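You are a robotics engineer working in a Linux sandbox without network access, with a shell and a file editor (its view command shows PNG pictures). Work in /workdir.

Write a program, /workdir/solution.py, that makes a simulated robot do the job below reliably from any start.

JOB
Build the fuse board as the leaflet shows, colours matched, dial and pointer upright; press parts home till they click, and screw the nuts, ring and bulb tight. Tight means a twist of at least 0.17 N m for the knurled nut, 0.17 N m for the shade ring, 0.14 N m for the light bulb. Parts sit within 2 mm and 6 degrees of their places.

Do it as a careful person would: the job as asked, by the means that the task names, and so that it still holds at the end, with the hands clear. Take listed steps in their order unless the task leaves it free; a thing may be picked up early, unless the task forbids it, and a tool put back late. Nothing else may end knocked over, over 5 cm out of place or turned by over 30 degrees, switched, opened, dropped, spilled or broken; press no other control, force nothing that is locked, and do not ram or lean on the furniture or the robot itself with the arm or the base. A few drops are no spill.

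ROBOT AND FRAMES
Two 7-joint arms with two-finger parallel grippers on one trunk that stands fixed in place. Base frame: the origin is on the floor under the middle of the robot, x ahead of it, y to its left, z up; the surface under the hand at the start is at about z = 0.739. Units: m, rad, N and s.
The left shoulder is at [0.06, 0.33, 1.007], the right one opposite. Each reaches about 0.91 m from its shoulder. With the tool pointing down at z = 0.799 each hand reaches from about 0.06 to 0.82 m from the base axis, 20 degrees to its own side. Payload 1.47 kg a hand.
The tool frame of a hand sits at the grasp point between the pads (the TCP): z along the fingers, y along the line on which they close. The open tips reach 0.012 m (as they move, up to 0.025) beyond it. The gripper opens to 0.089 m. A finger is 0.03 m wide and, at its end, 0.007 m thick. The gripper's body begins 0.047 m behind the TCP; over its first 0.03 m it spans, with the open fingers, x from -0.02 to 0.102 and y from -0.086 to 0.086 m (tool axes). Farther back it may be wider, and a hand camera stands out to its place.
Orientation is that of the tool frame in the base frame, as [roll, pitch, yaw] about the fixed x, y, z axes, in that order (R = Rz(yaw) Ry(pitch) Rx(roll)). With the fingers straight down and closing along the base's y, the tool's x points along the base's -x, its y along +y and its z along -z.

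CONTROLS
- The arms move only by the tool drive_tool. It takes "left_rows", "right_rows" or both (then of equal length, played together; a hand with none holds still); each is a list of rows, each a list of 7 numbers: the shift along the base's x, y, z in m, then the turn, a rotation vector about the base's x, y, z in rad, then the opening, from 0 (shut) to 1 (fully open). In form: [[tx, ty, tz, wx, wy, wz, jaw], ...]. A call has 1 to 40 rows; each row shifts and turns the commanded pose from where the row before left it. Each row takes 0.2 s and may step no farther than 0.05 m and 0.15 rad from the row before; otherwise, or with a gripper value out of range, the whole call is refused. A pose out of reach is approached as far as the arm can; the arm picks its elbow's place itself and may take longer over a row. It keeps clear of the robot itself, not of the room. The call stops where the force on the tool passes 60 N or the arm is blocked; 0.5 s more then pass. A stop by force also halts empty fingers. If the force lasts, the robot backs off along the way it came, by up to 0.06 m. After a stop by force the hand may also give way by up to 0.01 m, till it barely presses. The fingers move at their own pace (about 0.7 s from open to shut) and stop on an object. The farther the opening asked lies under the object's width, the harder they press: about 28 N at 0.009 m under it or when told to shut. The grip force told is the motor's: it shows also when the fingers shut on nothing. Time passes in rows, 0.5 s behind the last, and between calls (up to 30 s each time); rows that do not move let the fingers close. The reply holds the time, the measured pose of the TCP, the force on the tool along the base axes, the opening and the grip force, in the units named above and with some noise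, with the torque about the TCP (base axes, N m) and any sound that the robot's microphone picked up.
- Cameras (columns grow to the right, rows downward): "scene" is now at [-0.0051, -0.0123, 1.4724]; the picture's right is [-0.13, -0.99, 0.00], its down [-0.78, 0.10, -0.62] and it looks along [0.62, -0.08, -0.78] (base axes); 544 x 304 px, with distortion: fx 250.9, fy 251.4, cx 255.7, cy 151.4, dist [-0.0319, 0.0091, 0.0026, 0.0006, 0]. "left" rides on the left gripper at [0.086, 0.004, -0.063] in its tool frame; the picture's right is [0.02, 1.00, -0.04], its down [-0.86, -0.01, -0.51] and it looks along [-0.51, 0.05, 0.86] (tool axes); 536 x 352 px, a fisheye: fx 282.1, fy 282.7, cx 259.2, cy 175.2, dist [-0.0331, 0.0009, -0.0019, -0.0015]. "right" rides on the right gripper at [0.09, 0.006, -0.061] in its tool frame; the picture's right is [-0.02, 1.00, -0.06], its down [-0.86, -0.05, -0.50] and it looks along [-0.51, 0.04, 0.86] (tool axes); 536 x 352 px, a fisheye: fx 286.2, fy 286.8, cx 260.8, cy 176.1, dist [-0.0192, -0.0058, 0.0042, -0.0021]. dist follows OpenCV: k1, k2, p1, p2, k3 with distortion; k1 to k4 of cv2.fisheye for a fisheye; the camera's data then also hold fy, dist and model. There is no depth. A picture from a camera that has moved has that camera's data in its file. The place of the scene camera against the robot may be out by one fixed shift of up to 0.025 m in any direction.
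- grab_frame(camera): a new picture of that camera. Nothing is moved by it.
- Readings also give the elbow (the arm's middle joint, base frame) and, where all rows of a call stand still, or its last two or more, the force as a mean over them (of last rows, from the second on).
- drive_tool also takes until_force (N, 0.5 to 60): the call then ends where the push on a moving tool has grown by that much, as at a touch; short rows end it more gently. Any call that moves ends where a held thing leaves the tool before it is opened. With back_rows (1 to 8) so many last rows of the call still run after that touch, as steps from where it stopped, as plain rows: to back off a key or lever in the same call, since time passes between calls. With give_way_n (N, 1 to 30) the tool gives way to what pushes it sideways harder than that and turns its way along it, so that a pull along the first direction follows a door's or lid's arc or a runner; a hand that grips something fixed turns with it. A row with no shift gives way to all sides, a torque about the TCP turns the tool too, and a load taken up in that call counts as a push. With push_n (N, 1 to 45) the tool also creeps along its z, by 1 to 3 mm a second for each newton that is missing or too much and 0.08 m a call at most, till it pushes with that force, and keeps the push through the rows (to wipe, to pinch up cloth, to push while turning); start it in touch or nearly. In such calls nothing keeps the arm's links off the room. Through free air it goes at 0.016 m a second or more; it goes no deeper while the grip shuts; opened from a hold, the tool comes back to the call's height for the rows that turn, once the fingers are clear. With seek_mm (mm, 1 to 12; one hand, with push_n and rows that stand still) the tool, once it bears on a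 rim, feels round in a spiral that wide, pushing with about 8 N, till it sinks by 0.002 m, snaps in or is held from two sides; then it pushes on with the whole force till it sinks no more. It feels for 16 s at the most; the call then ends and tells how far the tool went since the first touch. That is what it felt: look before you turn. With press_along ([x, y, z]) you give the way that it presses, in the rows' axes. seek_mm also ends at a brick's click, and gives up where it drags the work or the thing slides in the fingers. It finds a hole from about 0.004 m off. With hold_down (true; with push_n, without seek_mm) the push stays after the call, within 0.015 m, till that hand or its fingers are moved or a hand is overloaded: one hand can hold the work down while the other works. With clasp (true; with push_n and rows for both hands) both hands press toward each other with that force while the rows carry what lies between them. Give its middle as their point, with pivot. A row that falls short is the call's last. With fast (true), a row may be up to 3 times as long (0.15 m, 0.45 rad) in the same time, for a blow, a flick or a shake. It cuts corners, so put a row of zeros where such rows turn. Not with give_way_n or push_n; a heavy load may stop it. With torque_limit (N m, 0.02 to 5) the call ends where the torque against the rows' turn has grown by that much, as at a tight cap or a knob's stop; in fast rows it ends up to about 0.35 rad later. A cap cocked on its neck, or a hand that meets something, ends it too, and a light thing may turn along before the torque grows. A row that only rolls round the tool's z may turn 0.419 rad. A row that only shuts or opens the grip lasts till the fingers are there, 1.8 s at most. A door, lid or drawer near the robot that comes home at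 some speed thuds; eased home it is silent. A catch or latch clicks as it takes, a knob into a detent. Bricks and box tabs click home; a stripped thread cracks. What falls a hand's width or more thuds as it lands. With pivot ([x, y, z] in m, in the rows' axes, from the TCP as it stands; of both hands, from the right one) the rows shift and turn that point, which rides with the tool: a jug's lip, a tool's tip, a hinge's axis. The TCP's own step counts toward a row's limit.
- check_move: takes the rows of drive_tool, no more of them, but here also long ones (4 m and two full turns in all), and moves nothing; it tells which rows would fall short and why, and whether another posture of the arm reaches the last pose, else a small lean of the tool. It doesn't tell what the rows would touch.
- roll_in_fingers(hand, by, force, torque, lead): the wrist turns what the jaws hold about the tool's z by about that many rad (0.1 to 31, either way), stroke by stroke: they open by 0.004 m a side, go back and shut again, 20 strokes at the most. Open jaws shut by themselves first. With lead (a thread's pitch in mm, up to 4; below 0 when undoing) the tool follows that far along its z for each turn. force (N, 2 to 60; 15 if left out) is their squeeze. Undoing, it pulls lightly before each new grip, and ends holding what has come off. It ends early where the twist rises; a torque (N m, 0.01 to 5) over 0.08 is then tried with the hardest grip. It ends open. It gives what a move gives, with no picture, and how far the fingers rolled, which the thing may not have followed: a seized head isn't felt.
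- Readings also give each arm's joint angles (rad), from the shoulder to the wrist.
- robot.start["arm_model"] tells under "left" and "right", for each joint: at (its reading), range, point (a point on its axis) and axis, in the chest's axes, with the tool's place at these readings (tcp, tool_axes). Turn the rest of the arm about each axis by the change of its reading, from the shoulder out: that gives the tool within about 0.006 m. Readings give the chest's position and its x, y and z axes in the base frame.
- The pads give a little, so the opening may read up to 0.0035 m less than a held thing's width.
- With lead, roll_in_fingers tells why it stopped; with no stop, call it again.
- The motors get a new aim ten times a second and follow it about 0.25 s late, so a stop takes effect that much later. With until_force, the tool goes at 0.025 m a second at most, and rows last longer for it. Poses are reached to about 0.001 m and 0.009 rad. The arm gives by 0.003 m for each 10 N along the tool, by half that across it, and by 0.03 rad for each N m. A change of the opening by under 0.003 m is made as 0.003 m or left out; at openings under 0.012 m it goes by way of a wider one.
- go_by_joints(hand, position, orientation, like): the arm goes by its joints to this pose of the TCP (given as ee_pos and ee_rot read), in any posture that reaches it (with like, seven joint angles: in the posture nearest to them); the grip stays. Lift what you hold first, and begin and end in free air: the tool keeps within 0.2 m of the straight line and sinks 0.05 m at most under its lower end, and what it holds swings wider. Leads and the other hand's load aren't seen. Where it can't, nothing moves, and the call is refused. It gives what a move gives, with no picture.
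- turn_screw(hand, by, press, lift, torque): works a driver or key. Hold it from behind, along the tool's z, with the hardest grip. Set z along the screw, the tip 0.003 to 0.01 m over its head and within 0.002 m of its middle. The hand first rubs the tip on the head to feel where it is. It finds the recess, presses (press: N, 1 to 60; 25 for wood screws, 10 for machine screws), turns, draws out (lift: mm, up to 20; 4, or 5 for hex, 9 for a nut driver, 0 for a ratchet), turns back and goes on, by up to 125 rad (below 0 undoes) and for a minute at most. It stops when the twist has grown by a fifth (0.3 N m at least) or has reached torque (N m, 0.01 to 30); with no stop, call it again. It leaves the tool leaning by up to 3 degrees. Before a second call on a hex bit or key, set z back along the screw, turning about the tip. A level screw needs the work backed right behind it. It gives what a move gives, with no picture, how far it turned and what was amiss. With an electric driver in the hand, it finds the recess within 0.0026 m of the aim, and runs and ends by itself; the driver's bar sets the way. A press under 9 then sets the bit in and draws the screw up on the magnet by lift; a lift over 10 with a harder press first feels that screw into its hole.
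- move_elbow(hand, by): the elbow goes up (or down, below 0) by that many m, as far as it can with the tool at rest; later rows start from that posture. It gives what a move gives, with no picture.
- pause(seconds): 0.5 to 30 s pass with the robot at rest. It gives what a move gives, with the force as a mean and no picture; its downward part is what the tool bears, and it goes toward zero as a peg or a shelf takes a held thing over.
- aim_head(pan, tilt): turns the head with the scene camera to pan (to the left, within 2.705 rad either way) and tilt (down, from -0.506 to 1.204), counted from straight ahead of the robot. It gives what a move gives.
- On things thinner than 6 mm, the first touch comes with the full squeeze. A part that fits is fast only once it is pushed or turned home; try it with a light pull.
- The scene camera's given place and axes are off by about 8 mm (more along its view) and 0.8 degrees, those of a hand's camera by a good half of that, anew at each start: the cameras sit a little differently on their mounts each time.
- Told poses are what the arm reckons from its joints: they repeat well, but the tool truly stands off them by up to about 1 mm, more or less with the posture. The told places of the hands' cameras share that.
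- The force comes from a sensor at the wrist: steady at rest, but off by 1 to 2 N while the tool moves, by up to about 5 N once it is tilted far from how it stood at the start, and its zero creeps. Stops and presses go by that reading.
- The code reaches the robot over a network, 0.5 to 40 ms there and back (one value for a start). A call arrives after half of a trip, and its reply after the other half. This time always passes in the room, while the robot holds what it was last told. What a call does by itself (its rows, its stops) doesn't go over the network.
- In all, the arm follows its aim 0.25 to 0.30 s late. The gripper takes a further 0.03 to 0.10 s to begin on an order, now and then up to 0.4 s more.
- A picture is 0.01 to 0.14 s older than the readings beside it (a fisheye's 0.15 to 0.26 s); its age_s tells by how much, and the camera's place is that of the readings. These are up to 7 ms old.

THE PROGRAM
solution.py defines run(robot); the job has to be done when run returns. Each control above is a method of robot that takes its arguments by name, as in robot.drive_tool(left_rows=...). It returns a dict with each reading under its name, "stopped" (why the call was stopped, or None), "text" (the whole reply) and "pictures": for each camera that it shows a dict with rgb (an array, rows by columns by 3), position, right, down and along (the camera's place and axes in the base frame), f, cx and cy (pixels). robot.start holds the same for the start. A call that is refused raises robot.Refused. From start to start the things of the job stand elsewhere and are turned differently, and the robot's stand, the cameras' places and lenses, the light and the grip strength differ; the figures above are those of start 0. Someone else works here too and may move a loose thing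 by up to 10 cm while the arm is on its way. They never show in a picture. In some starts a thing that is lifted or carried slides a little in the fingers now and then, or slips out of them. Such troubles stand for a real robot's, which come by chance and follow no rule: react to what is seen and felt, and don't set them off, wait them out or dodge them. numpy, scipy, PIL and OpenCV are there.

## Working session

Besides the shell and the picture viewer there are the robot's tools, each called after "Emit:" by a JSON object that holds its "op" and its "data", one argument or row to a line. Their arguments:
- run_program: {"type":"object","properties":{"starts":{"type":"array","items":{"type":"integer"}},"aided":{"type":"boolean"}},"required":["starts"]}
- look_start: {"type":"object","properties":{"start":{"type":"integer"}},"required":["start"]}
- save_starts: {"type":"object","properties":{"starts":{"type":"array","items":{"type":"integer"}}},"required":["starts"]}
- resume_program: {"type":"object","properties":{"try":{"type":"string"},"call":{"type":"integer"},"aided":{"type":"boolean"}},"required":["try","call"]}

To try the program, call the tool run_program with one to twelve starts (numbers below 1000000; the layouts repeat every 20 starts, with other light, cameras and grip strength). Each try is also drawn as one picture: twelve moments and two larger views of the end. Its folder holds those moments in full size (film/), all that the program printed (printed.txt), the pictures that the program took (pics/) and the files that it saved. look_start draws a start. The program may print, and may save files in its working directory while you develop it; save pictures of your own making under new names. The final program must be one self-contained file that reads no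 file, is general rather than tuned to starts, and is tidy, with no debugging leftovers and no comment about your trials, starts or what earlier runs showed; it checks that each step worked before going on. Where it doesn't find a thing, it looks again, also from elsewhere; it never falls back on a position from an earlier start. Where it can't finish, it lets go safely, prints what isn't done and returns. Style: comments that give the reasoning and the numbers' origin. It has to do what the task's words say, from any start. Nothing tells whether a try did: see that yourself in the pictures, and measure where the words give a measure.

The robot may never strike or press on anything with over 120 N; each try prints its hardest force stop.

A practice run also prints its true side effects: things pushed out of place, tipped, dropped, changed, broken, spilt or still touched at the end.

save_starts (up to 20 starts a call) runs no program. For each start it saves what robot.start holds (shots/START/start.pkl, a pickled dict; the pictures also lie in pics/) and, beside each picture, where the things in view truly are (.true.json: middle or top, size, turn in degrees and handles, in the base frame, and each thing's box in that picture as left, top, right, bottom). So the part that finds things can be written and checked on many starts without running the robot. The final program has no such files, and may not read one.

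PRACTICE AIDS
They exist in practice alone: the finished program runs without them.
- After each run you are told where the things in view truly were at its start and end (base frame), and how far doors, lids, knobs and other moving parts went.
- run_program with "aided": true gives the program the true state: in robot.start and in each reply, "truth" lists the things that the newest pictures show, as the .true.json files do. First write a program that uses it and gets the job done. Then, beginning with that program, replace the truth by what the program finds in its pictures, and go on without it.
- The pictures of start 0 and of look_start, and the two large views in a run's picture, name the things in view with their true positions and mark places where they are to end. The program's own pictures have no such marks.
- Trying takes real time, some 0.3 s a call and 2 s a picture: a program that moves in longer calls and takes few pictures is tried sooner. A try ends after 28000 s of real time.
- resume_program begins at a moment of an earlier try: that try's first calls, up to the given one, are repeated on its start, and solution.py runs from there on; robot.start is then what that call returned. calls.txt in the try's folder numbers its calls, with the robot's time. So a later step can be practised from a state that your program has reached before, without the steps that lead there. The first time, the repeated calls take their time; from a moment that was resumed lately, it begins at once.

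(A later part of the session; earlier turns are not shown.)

```bash
cd /workdir && wc -l src/*.py && cat src/a_head.py src/f_arm.py
```

```text
    95 src/a_head.py
   276 src/b_shapes.py
   193 src/c_view.py
    73 src/d_kin.py
   166 src/e_bench.py
   296 src/f_arm.py
   121 src/g_kinds.py
   163 src/h_find.py
   196 src/i_plan.py
   248 src/j_scene.py
   163 src/k_errand.py
   350 src/l_job.py
  2340 total
"""Builds the fuse board from the loose parts on the bench.

Lengths are metres, except in the drawings of the parts: those are millimetres of a kit whose
board is 330 mm long. A kit differs from it by one common factor, which is measured on the board.
"""
import collections
import contextlib
import itertools

import cv2
import numpy as np
from scipy import ndimage
from scipy.spatial.transform import Rotation

cv2.setNumThreads(1)

MM = 0.001
DEG = np.pi / 180
X, Y, Z = np.eye(3)
CHANCE = np.random.default_rng(0)       # varies a retry


class Trouble(Exception):
    """A step did not work out; the caller looks again and retries."""


# ---------------------------------------------------------------------------------------------
# Poses are 4 x 4 matrices.

def unit(v):
    return v / (np.linalg.norm(v, axis=-1, keepdims=True) + 1e-12)


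def dot(a, b):
    return np.einsum('...i,...i->...', a, b)


def cross(a, b):
    return a[..., [1, 2, 0]] * b[..., [2, 0, 1]] - a[..., [2, 0, 1]] * b[..., [1, 2, 0]]


def wrap(angle):
    return (angle + np.pi) % (2 * np.pi) - np.pi


def pose(at=(0, 0, 0), axes=np.eye(3)):
    T = np.eye(4)
    T[:3, :3], T[:3, 3] = axes, at
    return T


def turn(vector):
    return pose(axes=cv2.Rodrigues(np.array(vector, float))[0])


def turn_of(T):
    return Rotation.from_matrix(T[:3, :3]).as_rotvec()


def inverse(T):
    return pose(-T[:3, :3].T @ T[:3, 3], T[:3, :3].T)


def apply(T, points):
    return np.asarray(points) @ T[:3, :3].T + T[:3, 3]


def nudged(T, shift=(0, 0, 0), spin=(0, 0, 0)):
    """T shifted along, and turned in place about, the outer frame's axes."""
    return pose(T[:3, 3] + shift, turn(spin)[:3, :3] @ T[:3, :3])


def distance(A, B):
    return np.linalg.norm(A[:3, 3] - B[:3, 3])


def angle_between(a, b):
    return np.arccos(np.clip(dot(unit(a), unit(b)), -1, 1))


def swing(a, b):
    """The shortest turn that takes direction a to direction b."""
    return unit(cross(a, b)) * angle_between(a, b)


def circle(n):
    a = np.arange(n) * 2 * np.pi / n
    return np.stack([np.cos(a), np.sin(a), 0 * a], 1)


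def spread(a, b, step):
    """The middles of equal pieces of the line from a to b, each at most one step long."""
    a, b = np.array(a, float), np.array(b, float)
    n = max(1, int(np.ceil(np.linalg.norm(b - a) / step)))
    return a + np.multiply.outer((np.arange(n) + 0.5) / n, b - a)


# ---------------------------------------------------------------------------------------------
# Moving one arm.

TOUCH = 4       # N; the force reads up to 2 N off while the tool moves
SLACK = 0.012   # the open fingers stand so much wider than the part
STROKE = 0.022  # what a 30 mm pad has to spare


def raised(T, height):
    return pose(height * Z) @ T


def tool_down(yaw, lean=0.0):
    """The tool pointing down with its camera towards yaw, its fingers leaning to that side."""
    return turn(yaw * Z) @ turn(np.pi * X) @ turn(lean * Y)


class Arm:
    def __init__(self, robot, side, bench):
        self.robot, self.side, self.bench, self.other = robot, side, bench, None
        # The left elbow has to lean away from the wall.
        self.swivels = (0.3, 0.7, 1.1) if side == 'left' else (0.0,)
        self.jaw, self.clicks, self.camera_error = 1.0, 0, np.eye(4)
        self.read(robot.start)
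        self.parked = self.joints
        self.camera = inverse(self.tool) @ self.view(robot.start).told

    def read(self, reply):
        def value(name):
            return np.array(reply[f'{self.side}_{name}'])

        self.tool = pose(value('ee_pos'), Rotation.from_euler('xyz', value('ee_rot')).as_matrix())
        self.joints, self.gap = value('joint angles'), value('finger_gap')
        self.force, self.torque, self.stopped = value('ft_force'), value('torque'), reply.get('stopped')

    def ask(self, control, **arguments):
        try:
            reply = getattr(self.robot, control)(**arguments)
        except self.robot.Refused as refusal:
            say('REFUSED', self.side, arguments, self.joints)  # DEV
            raise Trouble(f'{control} was refused ({refusal})') from None
        # A part snaps as it goes home, and pops if it comes out again.
        heard = ' '.join(line for line in reply['text'].splitlines() if line.startswith('heard'))
        self.clicks += heard.count('snap') - heard.count('pop')
        return reply

    def call(self, control, **arguments):
        reply = self.ask(control, **arguments)
        self.read(reply)
        log_call(self, reply, control, arguments)  # DEV

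    def view(self, reply):
        return View(reply['pictures'][self.side], self.side, self.tool, self.gap, self.camera_error)

    def look(self):
        # A picture is up to 0.26 s old, so the arm has to stand first.
        self.drive()
        reply = self.ask('grab_frame', camera=self.side)
        log_picture(self, reply)  # DEV
        return self.view(reply)

    def drive(self, shift=(0, 0, 0), spin=(0, 0, 0), gap=None, step=0.03, rows=1, **options):
        """A straight move in equal rows."""
        if gap is not None:
            self.jaw = float(np.clip(gap / FULL_GAP, 0, 1))
        rows = int(max(rows, np.ceil(np.linalg.norm(shift) / step), np.ceil(np.linalg.norm(spin) / 0.1)))
        rows = min(rows, 40)
        row = [*map(float, np.r_[shift, spin] / rows), self.jaw]
        self.call('drive_tool', **{self.side + '_rows': [row] * rows}, **options)

    def open(self):
        if self.jaw < 1:
            self.drive(gap=FULL_GAP)

    def move(self, goal, **options):
        self.drive(goal[:3, 3] - self.tool[:3, 3], turn_of(goal @ inverse(self.tool)), **options)

    def reach(self, goal, **options):
        """Moves to a pose, and takes out the millimetre by which a move falls short."""
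        for _ in range(3):
            self.move(goal, **options)
            if self.stopped or distance(self.tool, goal) < 0.3 * MM:
                break
        if self.stopped or distance(self.tool, goal) > 3 * MM:
            raise Trouble('the hand was held up')

    def feel_to(self, goal, slowly=0.008):
        """Goes down to a pose, the last stretch slowly; a touch ends it. Tells the way left."""
        for short, step in ((slowly, 0.005), (0, 0.002)):
            if self.tool[2, 3] > goal[2, 3] + short + 0.3 * MM:
                self.move(raised(goal, short), step=step, until_force=TOUCH)
                if self.stopped:
                    break
        return self.tool[2, 3] - goal[2, 3]

    def rise_to(self, height):
        for _ in range(2):
            if self.tool[2, 3] < height - 3 * MM:
                self.drive((height - self.tool[2, 3]) * Z, step=0.02)

    def press(self, force, enough, seek=False):
        """From a touch, bears down with a growing force till enough() holds; then eases off.

        The arm gives by 0.5 mm for each newton, and outwards by half of that. So each step aims
        towards the shoulder, and yields to the side force, which would else shove the board away.
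        With seek, the tool then slides round in a widening spiral, to find a hole close by.
        """
        zero, aim = self.force, self.tool[:3, 3].copy()
        slant = 0.45 * unit((SHOULDER[self.side] - aim) * (1, 1, 0)) - Z

        def shifts():
            for _ in range(20):
                load = self.force - zero
                if load[2] > force - 1:
                    break
                # The robot gives up a move that lags its aim by 4 cm, so far out the rest is one shove.
                if np.linalg.norm(lag := aim - self.tool[:3, 3]) > 0.03:
                    yield lag * min(0.8, force / max(1, load[2]) - 1)
                    break
                yield (min(6, 0.6 * (force - load[2]) + 0.5) * slant + 0.5 * load * (1, 1, 0)) * MM
            if seek:
                spiral = np.tile(circle(6), (3, 1)) * np.linspace(1.3, 4, 18)[:, None] * MM
                yield from np.diff(spiral, axis=0, prepend=0, append=0)

        for shift in shifts():
            aim += shift
            self.drive(shift, rows=1 + (np.linalg.norm(shift) < 0.008))
            if self.stopped or enough():
                break
        for _ in range(8):
            load = self.force - zero
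            if load[2] < 2 and np.linalg.norm(load) < 4:
                break
            self.drive((-0.55 * max(0, load[2]) * slant + 0.4 * load * (1, 1, 0)) * MM, step=0.01)

    def stroke(self, count, force):
        """Turns the round part between the open fingers clockwise, each pad stroking it in turn.

        It takes count strokes and a few more, till they drag. It ends centred on the part, as felt.
        """
        self.drive(rows=4)
        zero, middle = self.force, self.tool
        across, sides = middle[:3, 1], {1: SLACK / 2, -1: -SLACK / 2}
        along = cross(Z, across)

        def go(side, aside):
            self.move(nudged(middle, side * STROKE / 2 * along + aside * across), step=0.004)

        go(-1, 0)
        for number in range(count + 6):
            side = (-1) ** number
            go(-side, sides[side] - side * 2 * MM)
            # The arm only follows in steps of a millimetre.
            for _ in range(8):
                if side * (zero - self.force) @ across > force:
                    break
                self.drive(side * 1.05 * MM * across)
            self.drive(side * STROKE * along, step=0.004)
            sides[side] = (self.tool - middle)[:3, 3] @ across
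            say('stroke', number, 'at %.1f N %.1f drag %.1f' % (sides[side] / MM, side * (zero - self.force) @ across, side * (zero - self.force) @ along))  # DEV
            drag = side * (zero - self.force) @ along
            self.drive(-side * 4 * MM * across)
            if number >= count and drag > force + 1:
                break
        centre = nudged(middle, np.mean(list(sides.values())) * across)
        for _ in range(8):
            self.move(centre)
            if abs((self.tool - centre)[:3, 3] @ across) < 0.2 * MM:
                break

    def twist(self, torque, width, axis):
        """Grips the part between the fingers gently and turns it on by degrees. Tells whether it bore the twist."""
        self.drive(gap=width + 4 * MM, rows=4)
        zero, twists = self.torque[2], [0.0]
        self.drive(gap=width + 0.3 * MM)
        self.drive(gap=0)
        # A single reading is 0.02 N m off at times, so it takes two in a row.
        while len(twists) < (60 if max(twists) > 0.06 else 12) and min(twists[-2:]) < torque:
            angle = 0.03 if twists[-1] < 0.6 * torque else 0.012 if twists[-1] < torque + 0.05 else 0
            self.drive(spin=-angle * Z, pivot=((axis - self.tool[:3, 3]) * (1, 1, 0)).tolist())
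            twists.append(self.torque[2] - zero)
        self.drive(gap=width + SLACK)
        say('twists', np.round(twists[1:], 2))  # DEV
        return min(twists[-2:]) >= torque

    def postures(self, tools, rise=0.0):
        """Joint angles for each pose raised by rise, from where the arm can go straight down to it.

        They are NaN where there are none that keep the links clear. The other arm counts as parked.
        """
        joints = np.full((len(tools), 7), np.nan)
        for bend, swivel in itertools.product((1, -1), self.swivels):
            wanted, below = np.flatnonzero(np.isnan(joints[:, 0])), None
            for height in sorted({0, rise}):
                found = joint_angles(self.side, raised(tools[wanted], height), swivel, bend)
                # With a nearly straight wrist, a short move of the tool would whirl the forearm.
                good = np.abs(found[:, 5]) > 0.2
                if below is not None:
                    good &= np.abs(found - below).max(1) < 0.7
                good[good] = self.bench.arm_room(self, found[good], self.other.parked) > 0
                wanted, below = wanted[good], found[good]
            joints[wanted] = below
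        return joints

    def rooms(self, joints, load):
        """What the links, the gripper and the load have to spare on their way, for each posture."""
        tools, bench = link_frames(self.side, joints)[2], self.bench
        points = carried(tools, np.vstack([finger_points(self.gap)[:20], *load]))
        return (bench.arm_room(self, joints, self.other.joints), bench.hand_room(tools, self.gap, 1) - 0.012,
                bench.headroom(points, 1).min(1) - 0.012,
                points[..., 2].min(1) - bench.top - 0.06)       # a part may have been moved unseen

    def way_is_clear(self, start, end, load):
        joints = np.linspace(start, end, 3 + int(np.abs(end - start).max() / 0.06))
        tools = link_frames(self.side, joints)[2]
        # An end that is already tight may be left, or reached, without coming any closer.
        free = all(room.min() > min(0, room[0], room[-1]) - 2 * MM for room in self.rooms(joints, load))
        path = tools[:, :3, 3]
        line = np.linspace(path[0], path[-1], 20)
        astray = np.linalg.norm(path[:, None] - line, axis=2).min(1).max()
        return free and astray < 0.18 and path[:, 2].min() > line[:, 2].min() - 0.04

    def routes(self, joints, load):
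        """Clear ways to a posture, as lists of way points: the fewest and the lowest first."""
        start, goal = self.joints, link_frames(self.side, joints)[2][0]
        if self.way_is_clear(start, joints, load):
            yield []
        halfway = link_frames(self.side, (start + joints) / 2)[2][0]
        ready = pose(SHOULDER[self.side] * (1, 0.5, 1) + (0.36, 0, 0.03))
        tools = [nudged(T, lift * Z + back * unit(SHOULDER[self.side] - T[:3, 3]))
                 for lift, back in ((0.03, 0), (0.06, 0), (0.1, 0.02), (0.17, 0.08))
                 for T in (halfway, self.tool, goal)]
        ways = self.postures(np.array(tools + [ready @ tool_down(yaw) for yaw in (0, -1.6, 1.6)]))
        ways = np.vstack([(start + joints) / 2, ways[~np.isnan(ways[:, 0])]])
        # Close to the wall the elbow needs a detour too; postures picked by chance provide it.
        for count in (0, 150, 600):
            tries = np.vstack([ways, np.linspace(start, joints, count) + CHANCE.normal(0, 0.4, (count, 7))])
            tries = tries[within_limits(tries * JOINT_SIGN[self.side]) & (np.min(self.rooms(tries, load), 0) > 0)]
            detours = np.linalg.norm(tries - start, axis=1) + np.linalg.norm(tries - joints, axis=1)
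            tries = tries[np.argsort(link_frames(self.side, tries)[2][:, 2, 3] + 0.05 * detours)]
            firsts = [q for q in tries if self.way_is_clear(start, q, load)]
            yield from ([q] for q in firsts if self.way_is_clear(q, joints, load))
            lasts = [q for q in tries if self.way_is_clear(q, joints, load)]
            pairs = sorted(itertools.product(firsts, lasts), key=lambda pair: np.linalg.norm(pair[0] - pair[1]))
            yield from (pair for pair in pairs[:300] if self.way_is_clear(*pair, load))

    def travel(self, joints, load=()):
        """Goes to a posture by the joints. load: points of a held part, in the tool's frame."""
        start = self.joints
        for stops in itertools.islice(self.routes(joints, load), 3):
            with contextlib.suppress(Trouble):
                for q in [*stops, joints]:
                    T = link_frames(self.side, q)[2][0]
                    self.call('go_by_joints', hand=self.side, position=T[:3, 3].tolist(), like=q.tolist(),
                              orientation=Rotation.from_matrix(T[:3, :3]).as_euler('xyz').tolist())
                    if self.stopped or (len(load) and self.gap < 5 * MM):
                        break
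                else:
                    return
            if self.joints is not start:
                raise Trouble('the way was cut short')
        raise Trouble('there is no clear way')

    def go_to_best(self, tools, costs):
        """Goes to the cheapest of these poses that it can, counting the joints' way as a cost."""
        joints = self.postures(tools)
        costs = costs + 0.04 * np.abs(joints - self.joints).max(1)
        costs[np.isnan(costs) | (self.bench.hand_room(tools, FULL_GAP, 1) < 0.02)] = np.inf
        for i in np.argsort(costs)[:min(6, np.isfinite(costs).sum())]:
            with contextlib.suppress(Trouble):
                return self.travel(joints[i])
        raise Trouble('no pose within reach')

    def park(self):
        """Draws the hand back before its own shoulder, out of the other's way."""
        side = np.sign(SHOULDER[self.side][1])
        places = [(0.3, side * y, 1.08) for y in (0.48, 0.42, 0.36, 0.3, 0.24)]
        if np.linalg.norm(self.tool[:3, 3] - places, axis=1).min() > 0.01:
            self.go_to_best(np.array([pose(at) @ tool_down(0) for at in places]), np.arange(5.0))
        self.parked = self.joints

    def look_at(self, point, span, jitter=0.0):
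        """A picture of a point, from as steeply above and as near to span away as the arm can."""
        tools, costs = [], []
        outward = np.arctan2(*(point - SHOULDER[self.side])[1::-1])
        for slant, yaw in [(0, 0), *itertools.product((0.2, 0.4, 0.6, 0.8), (-0.5, 0, 0.5))]:
            sight = pose(point) @ tool_down(outward + yaw, slant)
            for roll, farther in itertools.product(np.arange(-3, 5) * np.pi / 4, (0, 0.04, 0.08, 0.13)):
                # The picture's up is the tool's x.
                tools.append(sight @ pose(-(span + farther) * Z) @ turn((roll + np.pi / 2) * Z))
                costs.append(slant ** 2 + 3 * farther + 0.02 * abs(roll))
        stale = [distance(T, self.tool @ self.camera) < 0.06 for T in tools]
        self.go_to_best(np.array(tools) @ inverse(self.camera), costs + jitter * (CHANCE.random(len(costs)) + stale))
        return self.look()
```

```bash
cd /workdir && cat src/k_errand.py
```

```text
# ---------------------------------------------------------------------------------------------
# One move of one part.

class Gone(Trouble):
    """The part has been moved or has fallen; it is to be looked for near this place."""

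    def __init__(self, why, part, place):
        super().__init__(why)
        self.part, self.place = part, place


class Errand:
    """patience widens what passes for a sound hold, once that has been refused a few times."""

    def __init__(self, scene, part, move, patience=1.0):
        self.scene, self.part, self.move, self.patience = scene, part, move, patience
        self.arm, self.shape, self.held = move.arm, part.kind.shape, move.held

    def holds(self):
        return self.arm.jaw == 0 and self.arm.gap > 5 * MM

    def check_hold(self):
        if self.arm.stopped:
            self.arm.drive(rows=3)      # emptied fingers take a moment to shut
        if not self.holds():
            raise Gone('it slipped out of the fingers', self.part, self.last_held_at)
        self.last_held_at = self.arm.tool[:3, 3]

    def in_hand(self, view, before):
        """The held part's seeming pose in the tool's frame, and how far off before that is (pixels).

        One camera can't tell where along its line of sight the part is, so this only serves to
        notice a slide, not to make up for it.
        """
        x, y, z = view.tool[:3, :3].T
        freedom = np.array([np.r_[x, 0, 0, 0], np.r_[y, 0, 0, 0], np.r_[z, 0, 0, 0], np.r_[0, 0, 0, y]])
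        before = view.tool @ before
        fits = [fit(self.shape, before, [view], freedom, (3, 3, 2, 2))]
        fits += [fit(self.shape, nudged(before, slide * (x + z)), [view], freedom, (9, 6, 4, 3, 2))
                 for slide in (0, 3 * MM, -3 * MM, 6 * MM)]
        merits = [view.agreement(self.shape, T) + 0.15 * (T is fits[0]) for T in fits]
        best = fits[np.argmax(merits)]
        shift = view.project(apply(best, self.shape.outer)) - view.project(apply(before, self.shape.outer))
        say('in hand', np.round(merits, 2), 'px %.1f' % np.linalg.norm(shift, axis=1).mean(), check(view, self.part.kind, view.tool @ self.held))  # DEV
        return inverse(view.tool) @ best, np.linalg.norm(shift, axis=1).mean() if max(merits) > 0.35 else 12

    def grip(self):
        arm, move = self.arm, self.move
        if arm.feel_to(move.pick, 0.02) > 3 * MM:
            raise Trouble('the fingers met something')
        if arm.stopped:
            arm.drive(1.5 * MM * Z)
        self.held = pose(apply(inverse(arm.tool), move.pick[:3, 3]) * (1, 0, 1)) @ move.held
        self.last_held_at = arm.tool[:3, 3]
        arm.drive(gap=0)
        if not self.holds():
            raise Gone('the fingers shut on nothing', self.part, self.part.spot)
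        if abs(arm.gap - move.width) > 3.5 * MM * self.patience:
            arm.drive(gap=move.opening)
            raise Trouble('the grip is askew')

    def take(self):
        arm, move, part = self.arm, self.move, self.part
        self.grip()
        if move.final:
            self.seen, off = self.in_hand(arm.look(), self.held)
            if off > 8 * self.patience:
                arm.drive(gap=move.opening)
                raise Trouble('it is not held as planned')
        if part.seated:
            free = arm.force[2]
            arm.drive(0.008 * Z, step=0.002, until_force=2 * TOUCH)
            if arm.stopped or arm.force[2] < free - 2:
                arm.move(move.pick, step=0.002)
                arm.drive(gap=move.opening)
                raise Trouble('it is stuck, and the board would come up with it')
        self.scene.bench.vacate([(self.shape, part.pose)])
        arm.drive(RISE * Z, step=0.02)
        self.check_hold()

    def carry(self, drop):
        joints = self.arm.postures(drop[None], RISE)[0]
        try:
            if np.isnan(joints[0]):
                raise Trouble('its place is out of reach')
            self.arm.travel(joints, apply(self.held, self.shape.outer[::3]))
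        finally:
            self.check_hold()

    def set_down(self, drop):
        """Lowers the part onto the bench, or back to where it was taken, till it rests."""
        arm, part, back = self.arm, self.part, drop is self.move.pick
        self.carry(drop)
        left = arm.feel_to(raised(drop, -4 * MM), 0.012)
        say('set down at %.1f' % (left / MM - 4))  # DEV
        self.check_hold()
        if left > 0.016 and not back:
            arm.rise_to(drop[2, 3] + RISE)
            raise Trouble('something is in the way')
        arm.drive(gap=arm.gap + SLACK)
        arm.rise_to(drop[2, 3] + RISE)
        if not back:
            part.rest_at(drop @ self.move.held)
            part.rest_at(raised(part.pose, self.scene.bench.top - part.ground))

    def work_in(self, drop, rim, enough):
        """Lowers the part into its seat; rim is the way that is left if it stays on top. Tells the way left."""
        arm = self.arm
        left = arm.feel_to(drop, rim + 0.004)
        for _ in range(4):
            start = arm.tool[2, 3]
            if left < enough or not self.holds():
                break
            # On a chamfer a push is enough; on the flat it has to feel its way.
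            arm.press(6, lambda: arm.tool[2, 3] < start - 1.5 * MM, seek=left > rim - self.margin)
            before, left = left, arm.feel_to(drop, rim)
            say('worked from %.1f to %.1f' % (before / MM, left / MM))  # DEV
            if left > before - MM:
                break
        return left

    def insert(self, seat):
        """Sets the part into its seat and lets go of it."""
        arm, scene, part = self.arm, self.scene, self.part
        self.carry(self.move.drop)
        view, place = arm.look(), inverse(scene.board) @ self.move.drop @ self.move.held
        self.check_hold()
        if self.in_hand(view, self.seen)[1] > 3 * self.patience:
            raise Trouble('it has slid in the fingers')
        if not scene.follow_board(view, [(self.shape, arm.tool @ self.held)]):
            scene.board_lost = True
            raise Trouble('the board has been moved')
        home, self.margin = scene.board @ place @ inverse(self.held), 2.2 * MM
        if part.kind.name == NUT:
            home, self.margin = self.gauge(home, scene.board @ place), 1.2 * MM
        arm.reach(raised(home, seat.entry + 0.012))
        left = seat.let_go + self.work_in(raised(home, seat.let_go), seat.entry - seat.let_go,
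                                          3 * MM if seat.let_go else seat.entry - 4 * MM)
        say('insert left %.1f of %.1f' % (left / MM, seat.entry / MM))  # DEV
        self.check_hold()
        if left > seat.entry - self.margin:
            arm.rise_to(home[2, 3] + RISE)
            raise Trouble('it did not go in')
        arm.drive(gap=self.move.width + SLACK / 2)
        part.rest_at(raised(scene.board @ place, min(left, THREAD) if seat.let_go else left),
                     (scene.board @ place)[2, 3] + seat.floor)

    def gauge(self, home, place):
        """A nut goes only 2 mm onto its stud, so its height is first felt on the link's bridge."""
        arm, scene = self.arm, self.scene
        bridge = apply(scene.board, np.array([*NEUTRAL_AT, PANEL_TOP + 29.8]) * scene.scale * MM)
        touch = nudged(home, bridge - place[:3, 3])
        arm.move(raised(touch, 0.03))
        error = arm.feel_to(raised(touch, -4 * MM)) - 4 * MM
        say('gauge %.1f' % (error / MM))  # DEV
        self.check_hold()
        arm.drive(0.012 * Z)
        if abs(error) > 3 * MM * self.patience:
            arm.rise_to(home[2, 3] + RISE)
            raise Trouble('it has slid in the fingers')
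        return raised(home, error)
```

```bash
cd /workdir && cat src/l_job.py
```

```text
# ---------------------------------------------------------------------------------------------
# The job.

FIRM = 48               # N; push fits take up to 42
THREAD = 7 * MM         # ring and bulb stand this high before they are turned
TIGHTER = 0.06          # N m more than the job asks: three times what the wrist misreads
MOST_SETBACKS = 16      # in a row


class Job:
    def __init__(self, scene):
        self.scene, self.bench, self.setbacks = scene, scene.bench, 0

    def build(self):
        scene = self.scene
        for step in STEPS:
            for _ in range(30 * len(step.places)):
                if scene.open_seats(step.name) and self.setbacks < MOST_SETBACKS:
                    try:
                        self.advance(step)
                    except Trouble as trouble:
                        print(f'{step.name}: {trouble}; trying again')
                        self.setbacks += 1
                        self.free_hands()
            if scene.open_seats(step.name):
                raise Trouble(f'the {step.name} could not be fitted')
        if not self.near_home(scene.board, 0.04):
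            with contextlib.suppress(Trouble):
                self.shift_board(lambda board: self.near_home(board, 0.025))

    def near_home(self, board, limit):
        home = self.scene.home
        return distance(board, home) < limit and 0.1 * angle_between(board[:3, 0], home[:3, 0]) < limit

    def advance(self, step):
        """Moves one part of this step: to its seat, or to where it is better placed for that."""
        scene = self.scene
        if scene.board_lost:
            scene.find_board_again()
        if self.setbacks % 5 == 4 or not scene.loose(step.name):
            scene.review(step.name)
        if not scene.loose(step.name):
            raise Trouble('it is nowhere to be seen')
        part = scene.loose(step.name)[-1]
        say('=====', step.name)  # DEV
        if not part.seated:
            self.bring_within_reach(part)
        try:
            move, seat = self.approach(part, lambda: self.plan(part))
            if move.arm:
                self.run_errand(part, move, seat)
            else:
                self.make_room(part)
        except Gone as gone:
            self.free_hands()
            scene.look_for(gone.part, gone.place)
            raise

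    def run_errand(self, part, move, seat):
        scene = self.scene
        errand = Errand(scene, part, move, max(1, self.setbacks / 4))
        errand.take()
        clicks = scene.clicks()
        try:
            errand.insert(seat) if move.final else errand.set_down(move.drop)
        except Trouble:
            if errand.holds():
                errand.set_down(move.pick)
            raise
        if move.final:
            self.fasten(part, move.arm, seat, clicks + seat.step.clicks)
        elif all(part.pose[2, :3] @ rest[2, :3] < 0.999 for rest in part.kind.rests):
            scene.look_for(part, part.spot)

    def seat_for(self, part):
        """The open seat whose colour the part bears."""
        return max(self.scene.open_seats(part.kind.name), key=lambda seat: part.tints.get(seat.colour, 0))

    def plan(self, part):
        scene, seat = self.scene, self.seat_for(part)
        scene.furnish(part)
        planner = Planner(scene.arms, self.bench, part.kind, 0.1 * self.setbacks * (self.setbacks > 1))
        return planner.next_move(part, planner.in_seat(seat, scene.board)), seat

    def bring_within_reach(self, part):
        """Draws the board nearer, if no hand can work at the part's seat where it stands."""
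        scene, seat = self.scene, self.seat_for(part)

        def stretch(board):
            return min(np.linalg.norm(apply(board, seat.pose[:3, 3]) - at) for at in SHOULDER.values())

        scene.furnish(part)
        planner = Planner(scene.arms, self.bench, part.kind)
        if not planner.suits(planner.in_seat(seat, scene.board)):
            self.shift_board(lambda board: stretch(board) < stretch(scene.board) - 0.02)

    def approach(self, part, plan):
        """Brings a hand over the part, and plans the move by what its camera sees from there."""
        looked = None
        for tries in range(6):
            if tries < 5:
                move, seat = plan()
            if not (arm := move.arm):
                break
            hover, joints = raised(move.pick, RISE), arm.postures(move.pick[None], RISE)[0]
            say('plan %.2f' % move.cost, arm.side, 'lean %.0f>%.0f' % tuple(angle_between(T[:3, 2], -Z) / DEG * np.sign(T[2, 0] + 1e-6) for T in (move.pick, move.drop)), 'w%.1f o%.1f' % (move.width / MM, move.opening / MM), move.final, move.drop[:3, 3], seat and seat.colour and (seat.colour, np.round(list(part.tints.values()), 1)))  # DEV
            if arm is looked and distance(arm.tool, hover) < 0.03 and np.abs(joints - arm.joints).max() < 0.6:
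                arm.move(hover, gap=move.opening)
                break
            arm.other.park()
            arm.open()
            arm.travel(joints)
            if not self.scene.confirm(part, arm.look()):
                self.scene.doubts.append((part.kind, part.spot))
                raise Gone('it was not where it had been', part, part.spot)
            looked = arm
        return move, seat

    def make_room(self, part):
        """Where no grip suits a part: first a closer look, then what is next to it is moved away."""
        scene = self.scene
        for jitter in (0.1, 1.0):
            if not scene.confirm(part, scene.overlook(part.spot, 0.2, jitter)):
                raise Gone('it was not where it had been', part, part.spot)
        if self.plan(part)[0].arm:
            return
        gap = scene.beyond_board(part.spot)
        near = [(np.linalg.norm(other.spot - part.spot) - other.kind.shape.radius, other)
                for other in scene.parts if other is not part and other.kind.pinches]
        near = [thing for span, thing in sorted(near + [(gap, None)], key=lambda n: n[0]) if 0 < span < 0.13]
        if near and (other := near[self.setbacks % len(near)]):
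            self.set_aside(other)
        elif near:
            self.shift_board(lambda board: scene.beyond_board(apply(scene.board @ inverse(board), part.spot)) > gap + 0.025)
        raise Trouble('no grip suited it')

    def set_aside(self, part):
        def plan():
            self.scene.furnish()
            planner = Planner(self.scene.arms, self.bench, part.kind)
            aside = planner.on_bench(part.kind.resting(part.pose))
            self.scene.furnish(part)
            return planner.take(part, aside), None

        if (move := self.approach(part, plan)[0]).arm:
            self.run_errand(part, move, None)

    def shift_board(self, suits):
        """Slides the board to the nearest free place that suits, held by its studs or by the block on them."""
        scene, bench, mm = self.scene, self.bench, self.scene.scale * MM
        bench.furnish(scene.things()[1:], scene.things()[:1])
        area = np.mgrid[-170:171:10, -115:116:10, 0:1].reshape(3, -1).T * mm
        changes = sorted(itertools.product(np.mgrid[-8:9, -8:9, 0:1].reshape(3, -1).T * 0.01, np.arange(-2, 3) * 7 * DEG),
                         key=lambda change: np.linalg.norm(change[0]) + 0.06 * abs(change[1]))
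        free = [nudged(scene.board, shift, yaw * Z) for shift, yaw in changes
                if all(bench.headroom(apply(nudged(scene.board, k * shift, k * yaw * Z), area), 0).min() > -MM
                       for k in (1, 0.5))]
        goal = next(filter(suits, free), None)
        scene.furnish()
        handle = Part(scene.kinds[BLOCK if any(seat.step.name == BLOCK for seat in scene.done) else STUDS], {},
                      scene.board @ pose(np.array([*NEUTRAL_AT, PANEL_TOP]) * mm))
        stage = Stage(handle.pose[None], handle.ground)
        move = Planner(scene.arms, bench, handle.kind).moves(stage, stage)[0]
        if goal is None or not (arm := move.arm):
            raise Trouble('the board is awkwardly placed and cannot be moved')
        say('SHIFT BOARD', (goal - scene.board)[:2, 3], turn_of(goal @ inverse(scene.board))[2] / DEG)  # DEV
        grasp = inverse(scene.board) @ move.pick
        arm.other.park()
        arm.open()
        arm.travel(arm.postures(move.pick[None], RISE)[0])
        self.watch_board(arm)
        arm.move(raised(scene.board @ grasp, RISE), gap=move.opening)
        if arm.feel_to(scene.board @ grasp) < 3 * MM:
            arm.drive(gap=0)
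            arm.move(goal @ grasp, step=0.004, rows=8, until_force=20)
            bench.vacate(scene.things()[:1])
            moved = arm.tool @ inverse(grasp)
            scene.board = nudged(scene.board, (moved - scene.board)[:3, 3] * (1, 1, 0),
                                 turn_of(moved @ inverse(scene.board)) * Z)
            arm.drive(gap=move.opening)
        arm.rise_to(move.pick[2, 3] + RISE)
        arm.open()
        self.watch_board(arm)

    def watch_board(self, arm, pivot=None):
        view = arm.look()
        if not self.scene.follow_board(view, pivot=pivot):
            self.scene.find_board_again()
        self.scene.furnish()
        return view

    def free_hands(self):
        """Lifts and opens the hands; what one still holds is first lowered till it rests."""
        for arm in self.scene.arms:
            if arm.jaw == 0 and arm.gap > 5 * MM:
                arm.feel_to(raised(arm.tool, self.bench.top - arm.tool[2, 3]))
                arm.drive(gap=arm.gap + SLACK / 2)
            arm.rise_to(min(arm.tool[2, 3] + RISE, self.bench.top + 0.16))
            arm.open()

    def hover_over(self, tools, costs, rise, gap, arm, crosswise=0):
        """Brings a hand, this one if it can, over the cheapest of these poses. Tells which hand and pose.

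        crosswise weighs that the fingers close across the arm, the way in which it gives most.
        """
        costs = np.where(self.bench.hand_room(raised(tools, 0.03), gap) > 0, costs, np.inf)
        for arm in (arm, arm.other):
            joints = arm.postures(tools, rise)
            totals = np.nan_to_num(costs + 0.3 * np.abs(joints - arm.joints).max(1), nan=np.inf, posinf=np.inf)
            totals += crosswise * np.abs(tools[:, :3, 1] @ unit(tools[0, :3, 3] - SHOULDER[arm.side]))
            if totals[best := totals.argmin()] < np.inf:
                arm.other.park()
                if np.abs(joints[best] - arm.joints).max() > 0.4:
                    arm.travel(joints[best])
                arm.reach(raised(tools[best], rise), gap=gap)
                return arm, tools[best]
        raise Trouble('its seat is out of reach')

    def fasten(self, part, arm, seat, clicks):
        """Drives a part home that sits in its seat. It is fast once the microphone has counted to clicks."""
        scene, step = self.scene, seat.step
        for attempt in range(3):
            tight = self.run_down(arm, part, seat) if step.name == NUT and attempt == 0 else not step.pitch
            view = self.stand_back(arm, part)
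            if not tight and scene.clicks() >= clicks:
                arm, tight = self.screw(arm, part, seat, attempt)
                self.stand_back(arm, part)
            arm, top = self.hover_over_top(arm, part, seat)
            proud = self.feel_top(arm, part, seat, top)
            touch = proud  # DEV
            if scene.clicks() < clicks and -3 * MM < proud < seat.entry:
                if part.kind.symmetry == ONE_WAY:
                    self.check_heading(part, view)
                arm.press(FIRM, lambda: scene.clicks() >= clicks or arm.tool[2, 3] < top[2, 3] - 3 * MM)
                proud = self.feel_top(arm, part, seat, top)
            say('PRESS', step.name, 'lean %.0f touch %.1f end %.1f' % (angle_between(top[:3, 2], -Z) / DEG, touch / MM, proud / MM), scene.clicks() - clicks)  # DEV
            arm.rise_to(top[2, 3] + seat.entry + 0.04)
            # A click is surer than a height, which the arm knows to about 1.5 mm.
            if tight and scene.clicks() >= clicks and abs(proud) < (6 if step.clicks else 2.5) * MM:
                break
            if not -3 * MM < proud < seat.entry:
                raise Trouble('it has left its seat')
        else:
            if step.name in (RING, BULB) and (proud < THREAD - 2 * MM or scene.clicks() < clicks):
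                self.setbacks = MOST_SETBACKS       # it is on its thread: lifting it would tear the holder out
            raise Trouble('it did not go home')
        scene.tick_off(part, seat)
        self.setbacks = 0
        say('fastened', step.name, seat.colour)  # DEV

    def stand_back(self, arm, part):
        """Lifts the hand off a seated part, and sees where the board and the part are by now."""
        scene, place = self.scene, inverse(self.scene.board) @ part.pose
        arm.rise_to(min(arm.tool[2, 3] + RISE, apply(part.pose, part.kind.shape.outer)[:, 2].max() + 0.06))
        arm.open()
        view = self.watch_board(arm, part.pose[:3, 3])
        part.pose = scene.board @ place
        scene.furnish()
        say('seated', check(view, part.kind, part.pose))  # DEV
        return view

    def check_heading(self, part, view):
        T = fit(part.kind.shape, part.pose, [view], UPRIGHT, others=self.scene.things(part))
        say('heading %.1f' % (turn_of(T @ inverse(self.scene.board))[2] / DEG))  # DEV
        if angle_between(T[:3, 1], self.scene.board[:3, 1]) > (4 + self.setbacks / 2) * DEG:
            part.pose = T
            raise Trouble('it sits askew')

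    def hover_over_top(self, arm, part, seat):
        """Brings fingertips over a seated part. Tells the hand, and its pose when it touches the part at home."""
        home = self.scene.board @ seat.pose
        # Open fingers splay under a push; they only serve to feel for the ring round the holder's neck.
        gap, spins, rolls, tools, costs = 1.9 * seat.rim * (part.kind.name == RING), SPINS, [0], [], []
        leans = np.arange(-4, 5) * 8 * DEG
        if part.kind.name == BASE:
            spins, rolls = SPINS[::12], leans       # the fingers' ends have to bridge its slot
        for spin, lean, roll in itertools.product(spins, leans, rolls):
            # Leaning fingers touch with the lowest edge of their ends.
            edge = (-0.014 * np.sign(lean), 0.0065 * np.sign(roll), fingertip(gap))
            tools.append(home @ spin @ pose((-seat.rim * np.sign(lean), 0, seat.top))
                         @ tool_down(0, lean) @ turn(roll * X) @ inverse(pose(edge)))
            costs.append(4 * abs(lean) + 3 * abs(roll))
        return self.hover_over(np.array(tools), np.array(costs), seat.entry + 0.04, gap, arm)

    def feel_top(self, arm, part, seat, top):
        """Tells, and takes into its pose, how far a seated part stands proud."""
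        known = (part.pose - self.scene.board @ seat.pose)[2, 3]
        proud = arm.feel_to(raised(top, -4 * MM), known + 0.008) - 4 * MM
        part.rest_at(raised(part.pose, max(0, proud) - known), part.ground)
        return proud

    def screw(self, arm, part, seat, attempt):
        """Comes down round a seated part and screws it home. Tells the hand, and whether the part is tight.

        A rolling wrist wanders by a millimetre, which levers the holder out of its clips; they bear
        0.5 N m. So ring and bulb are run down by light strokes, and only gripped for the last twist.
        """
        scene, home, width = self.scene, self.scene.board @ seat.pose, part.kind.pinches[0].width
        leans, tools, costs = np.arange(-3, 4) * 8 * DEG * (part.kind.name != NUT), [], []
        for spin, lean in itertools.product(SPINS, leans):
            # The pads meet the part 8 mm from their tips, which stay clear of what is below.
            height = max(seat.floor + 0.01 + 0.015 * abs(lean), seat.top - 0.022)
            tools.append(home @ spin @ pose(height * Z) @ tool_down(0, lean) @ pose((0.008 - fingertip(width)) * Z))
            costs.append(4 * abs(lean))
        scene.furnish(part)
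        rooms = [self.bench.hand_room(np.array([nudged(T, side * STROKE * cross(Z, T[:3, 1])) for T in tools]),
                                      width + SLACK) for side in (-0.5, 0.5)]
        costs = costs - 500 * np.min(rooms, 0).clip(None, 0)
        arm, tool = self.hover_over(np.array(tools), costs, 0.05, width + SLACK, arm, 6)
        if arm.feel_to(tool) > 3 * MM:
            return arm, False
        if part.kind.name == NUT:
            return arm, self.run_down(arm, part, seat)
        strokes = (part.pose - home)[2, 3] / (seat.step.pitch * MM) * np.pi * width / STROKE
        arm.stroke(int(np.clip(strokes - 3, 1, 10)), 1.0 + 0.6 * attempt)
        return arm, arm.twist(seat.step.twist + TIGHTER, width, home[:3, 3])

    def run_down(self, arm, part, seat):
        """Rolls the nut between the upright fingers down its stud. Tells whether it is tight."""
        width, twist = part.kind.pinches[0].width, seat.step.twist + TIGHTER
        height = part.pose[2, 3] + seat.floor + 2 * MM + fingertip(width)
        if arm.feel_to(raised(arm.tool, height - arm.tool[2, 3])) > 3 * MM:
            return False
        for _ in range(5):
            start = arm.tool[2, 3]
            arm.call('roll_in_fingers', hand=arm.side, by=31, torque=twist, lead=seat.step.pitch)
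            say('SCREW went %.1f' % ((start - arm.tool[2, 3]) / MM), arm.stopped)  # DEV
            if arm.twist(twist, width, arm.tool[:3, 3]):
                return True
            if arm.tool[2, 3] > start - MM:
                break
        return False


def run(robot):
    scene, job = Scene(robot), None
    try:
        scene.explore(robot.start)
        job = Job(scene)
        job.build()
    except Trouble as trouble:
        print(f'Stopped: {trouble}.')
    for arm in scene.arms:
        with contextlib.suppress(Trouble):
            arm.park()
    undone = [seat.step.name for seat in scene.seats] if job else [step.name for step in STEPS]
    print('Not done: ' + ', '.join(undone) if undone else 'The fuse board is built.')
    SCENE.append(scene)  # DEV
```

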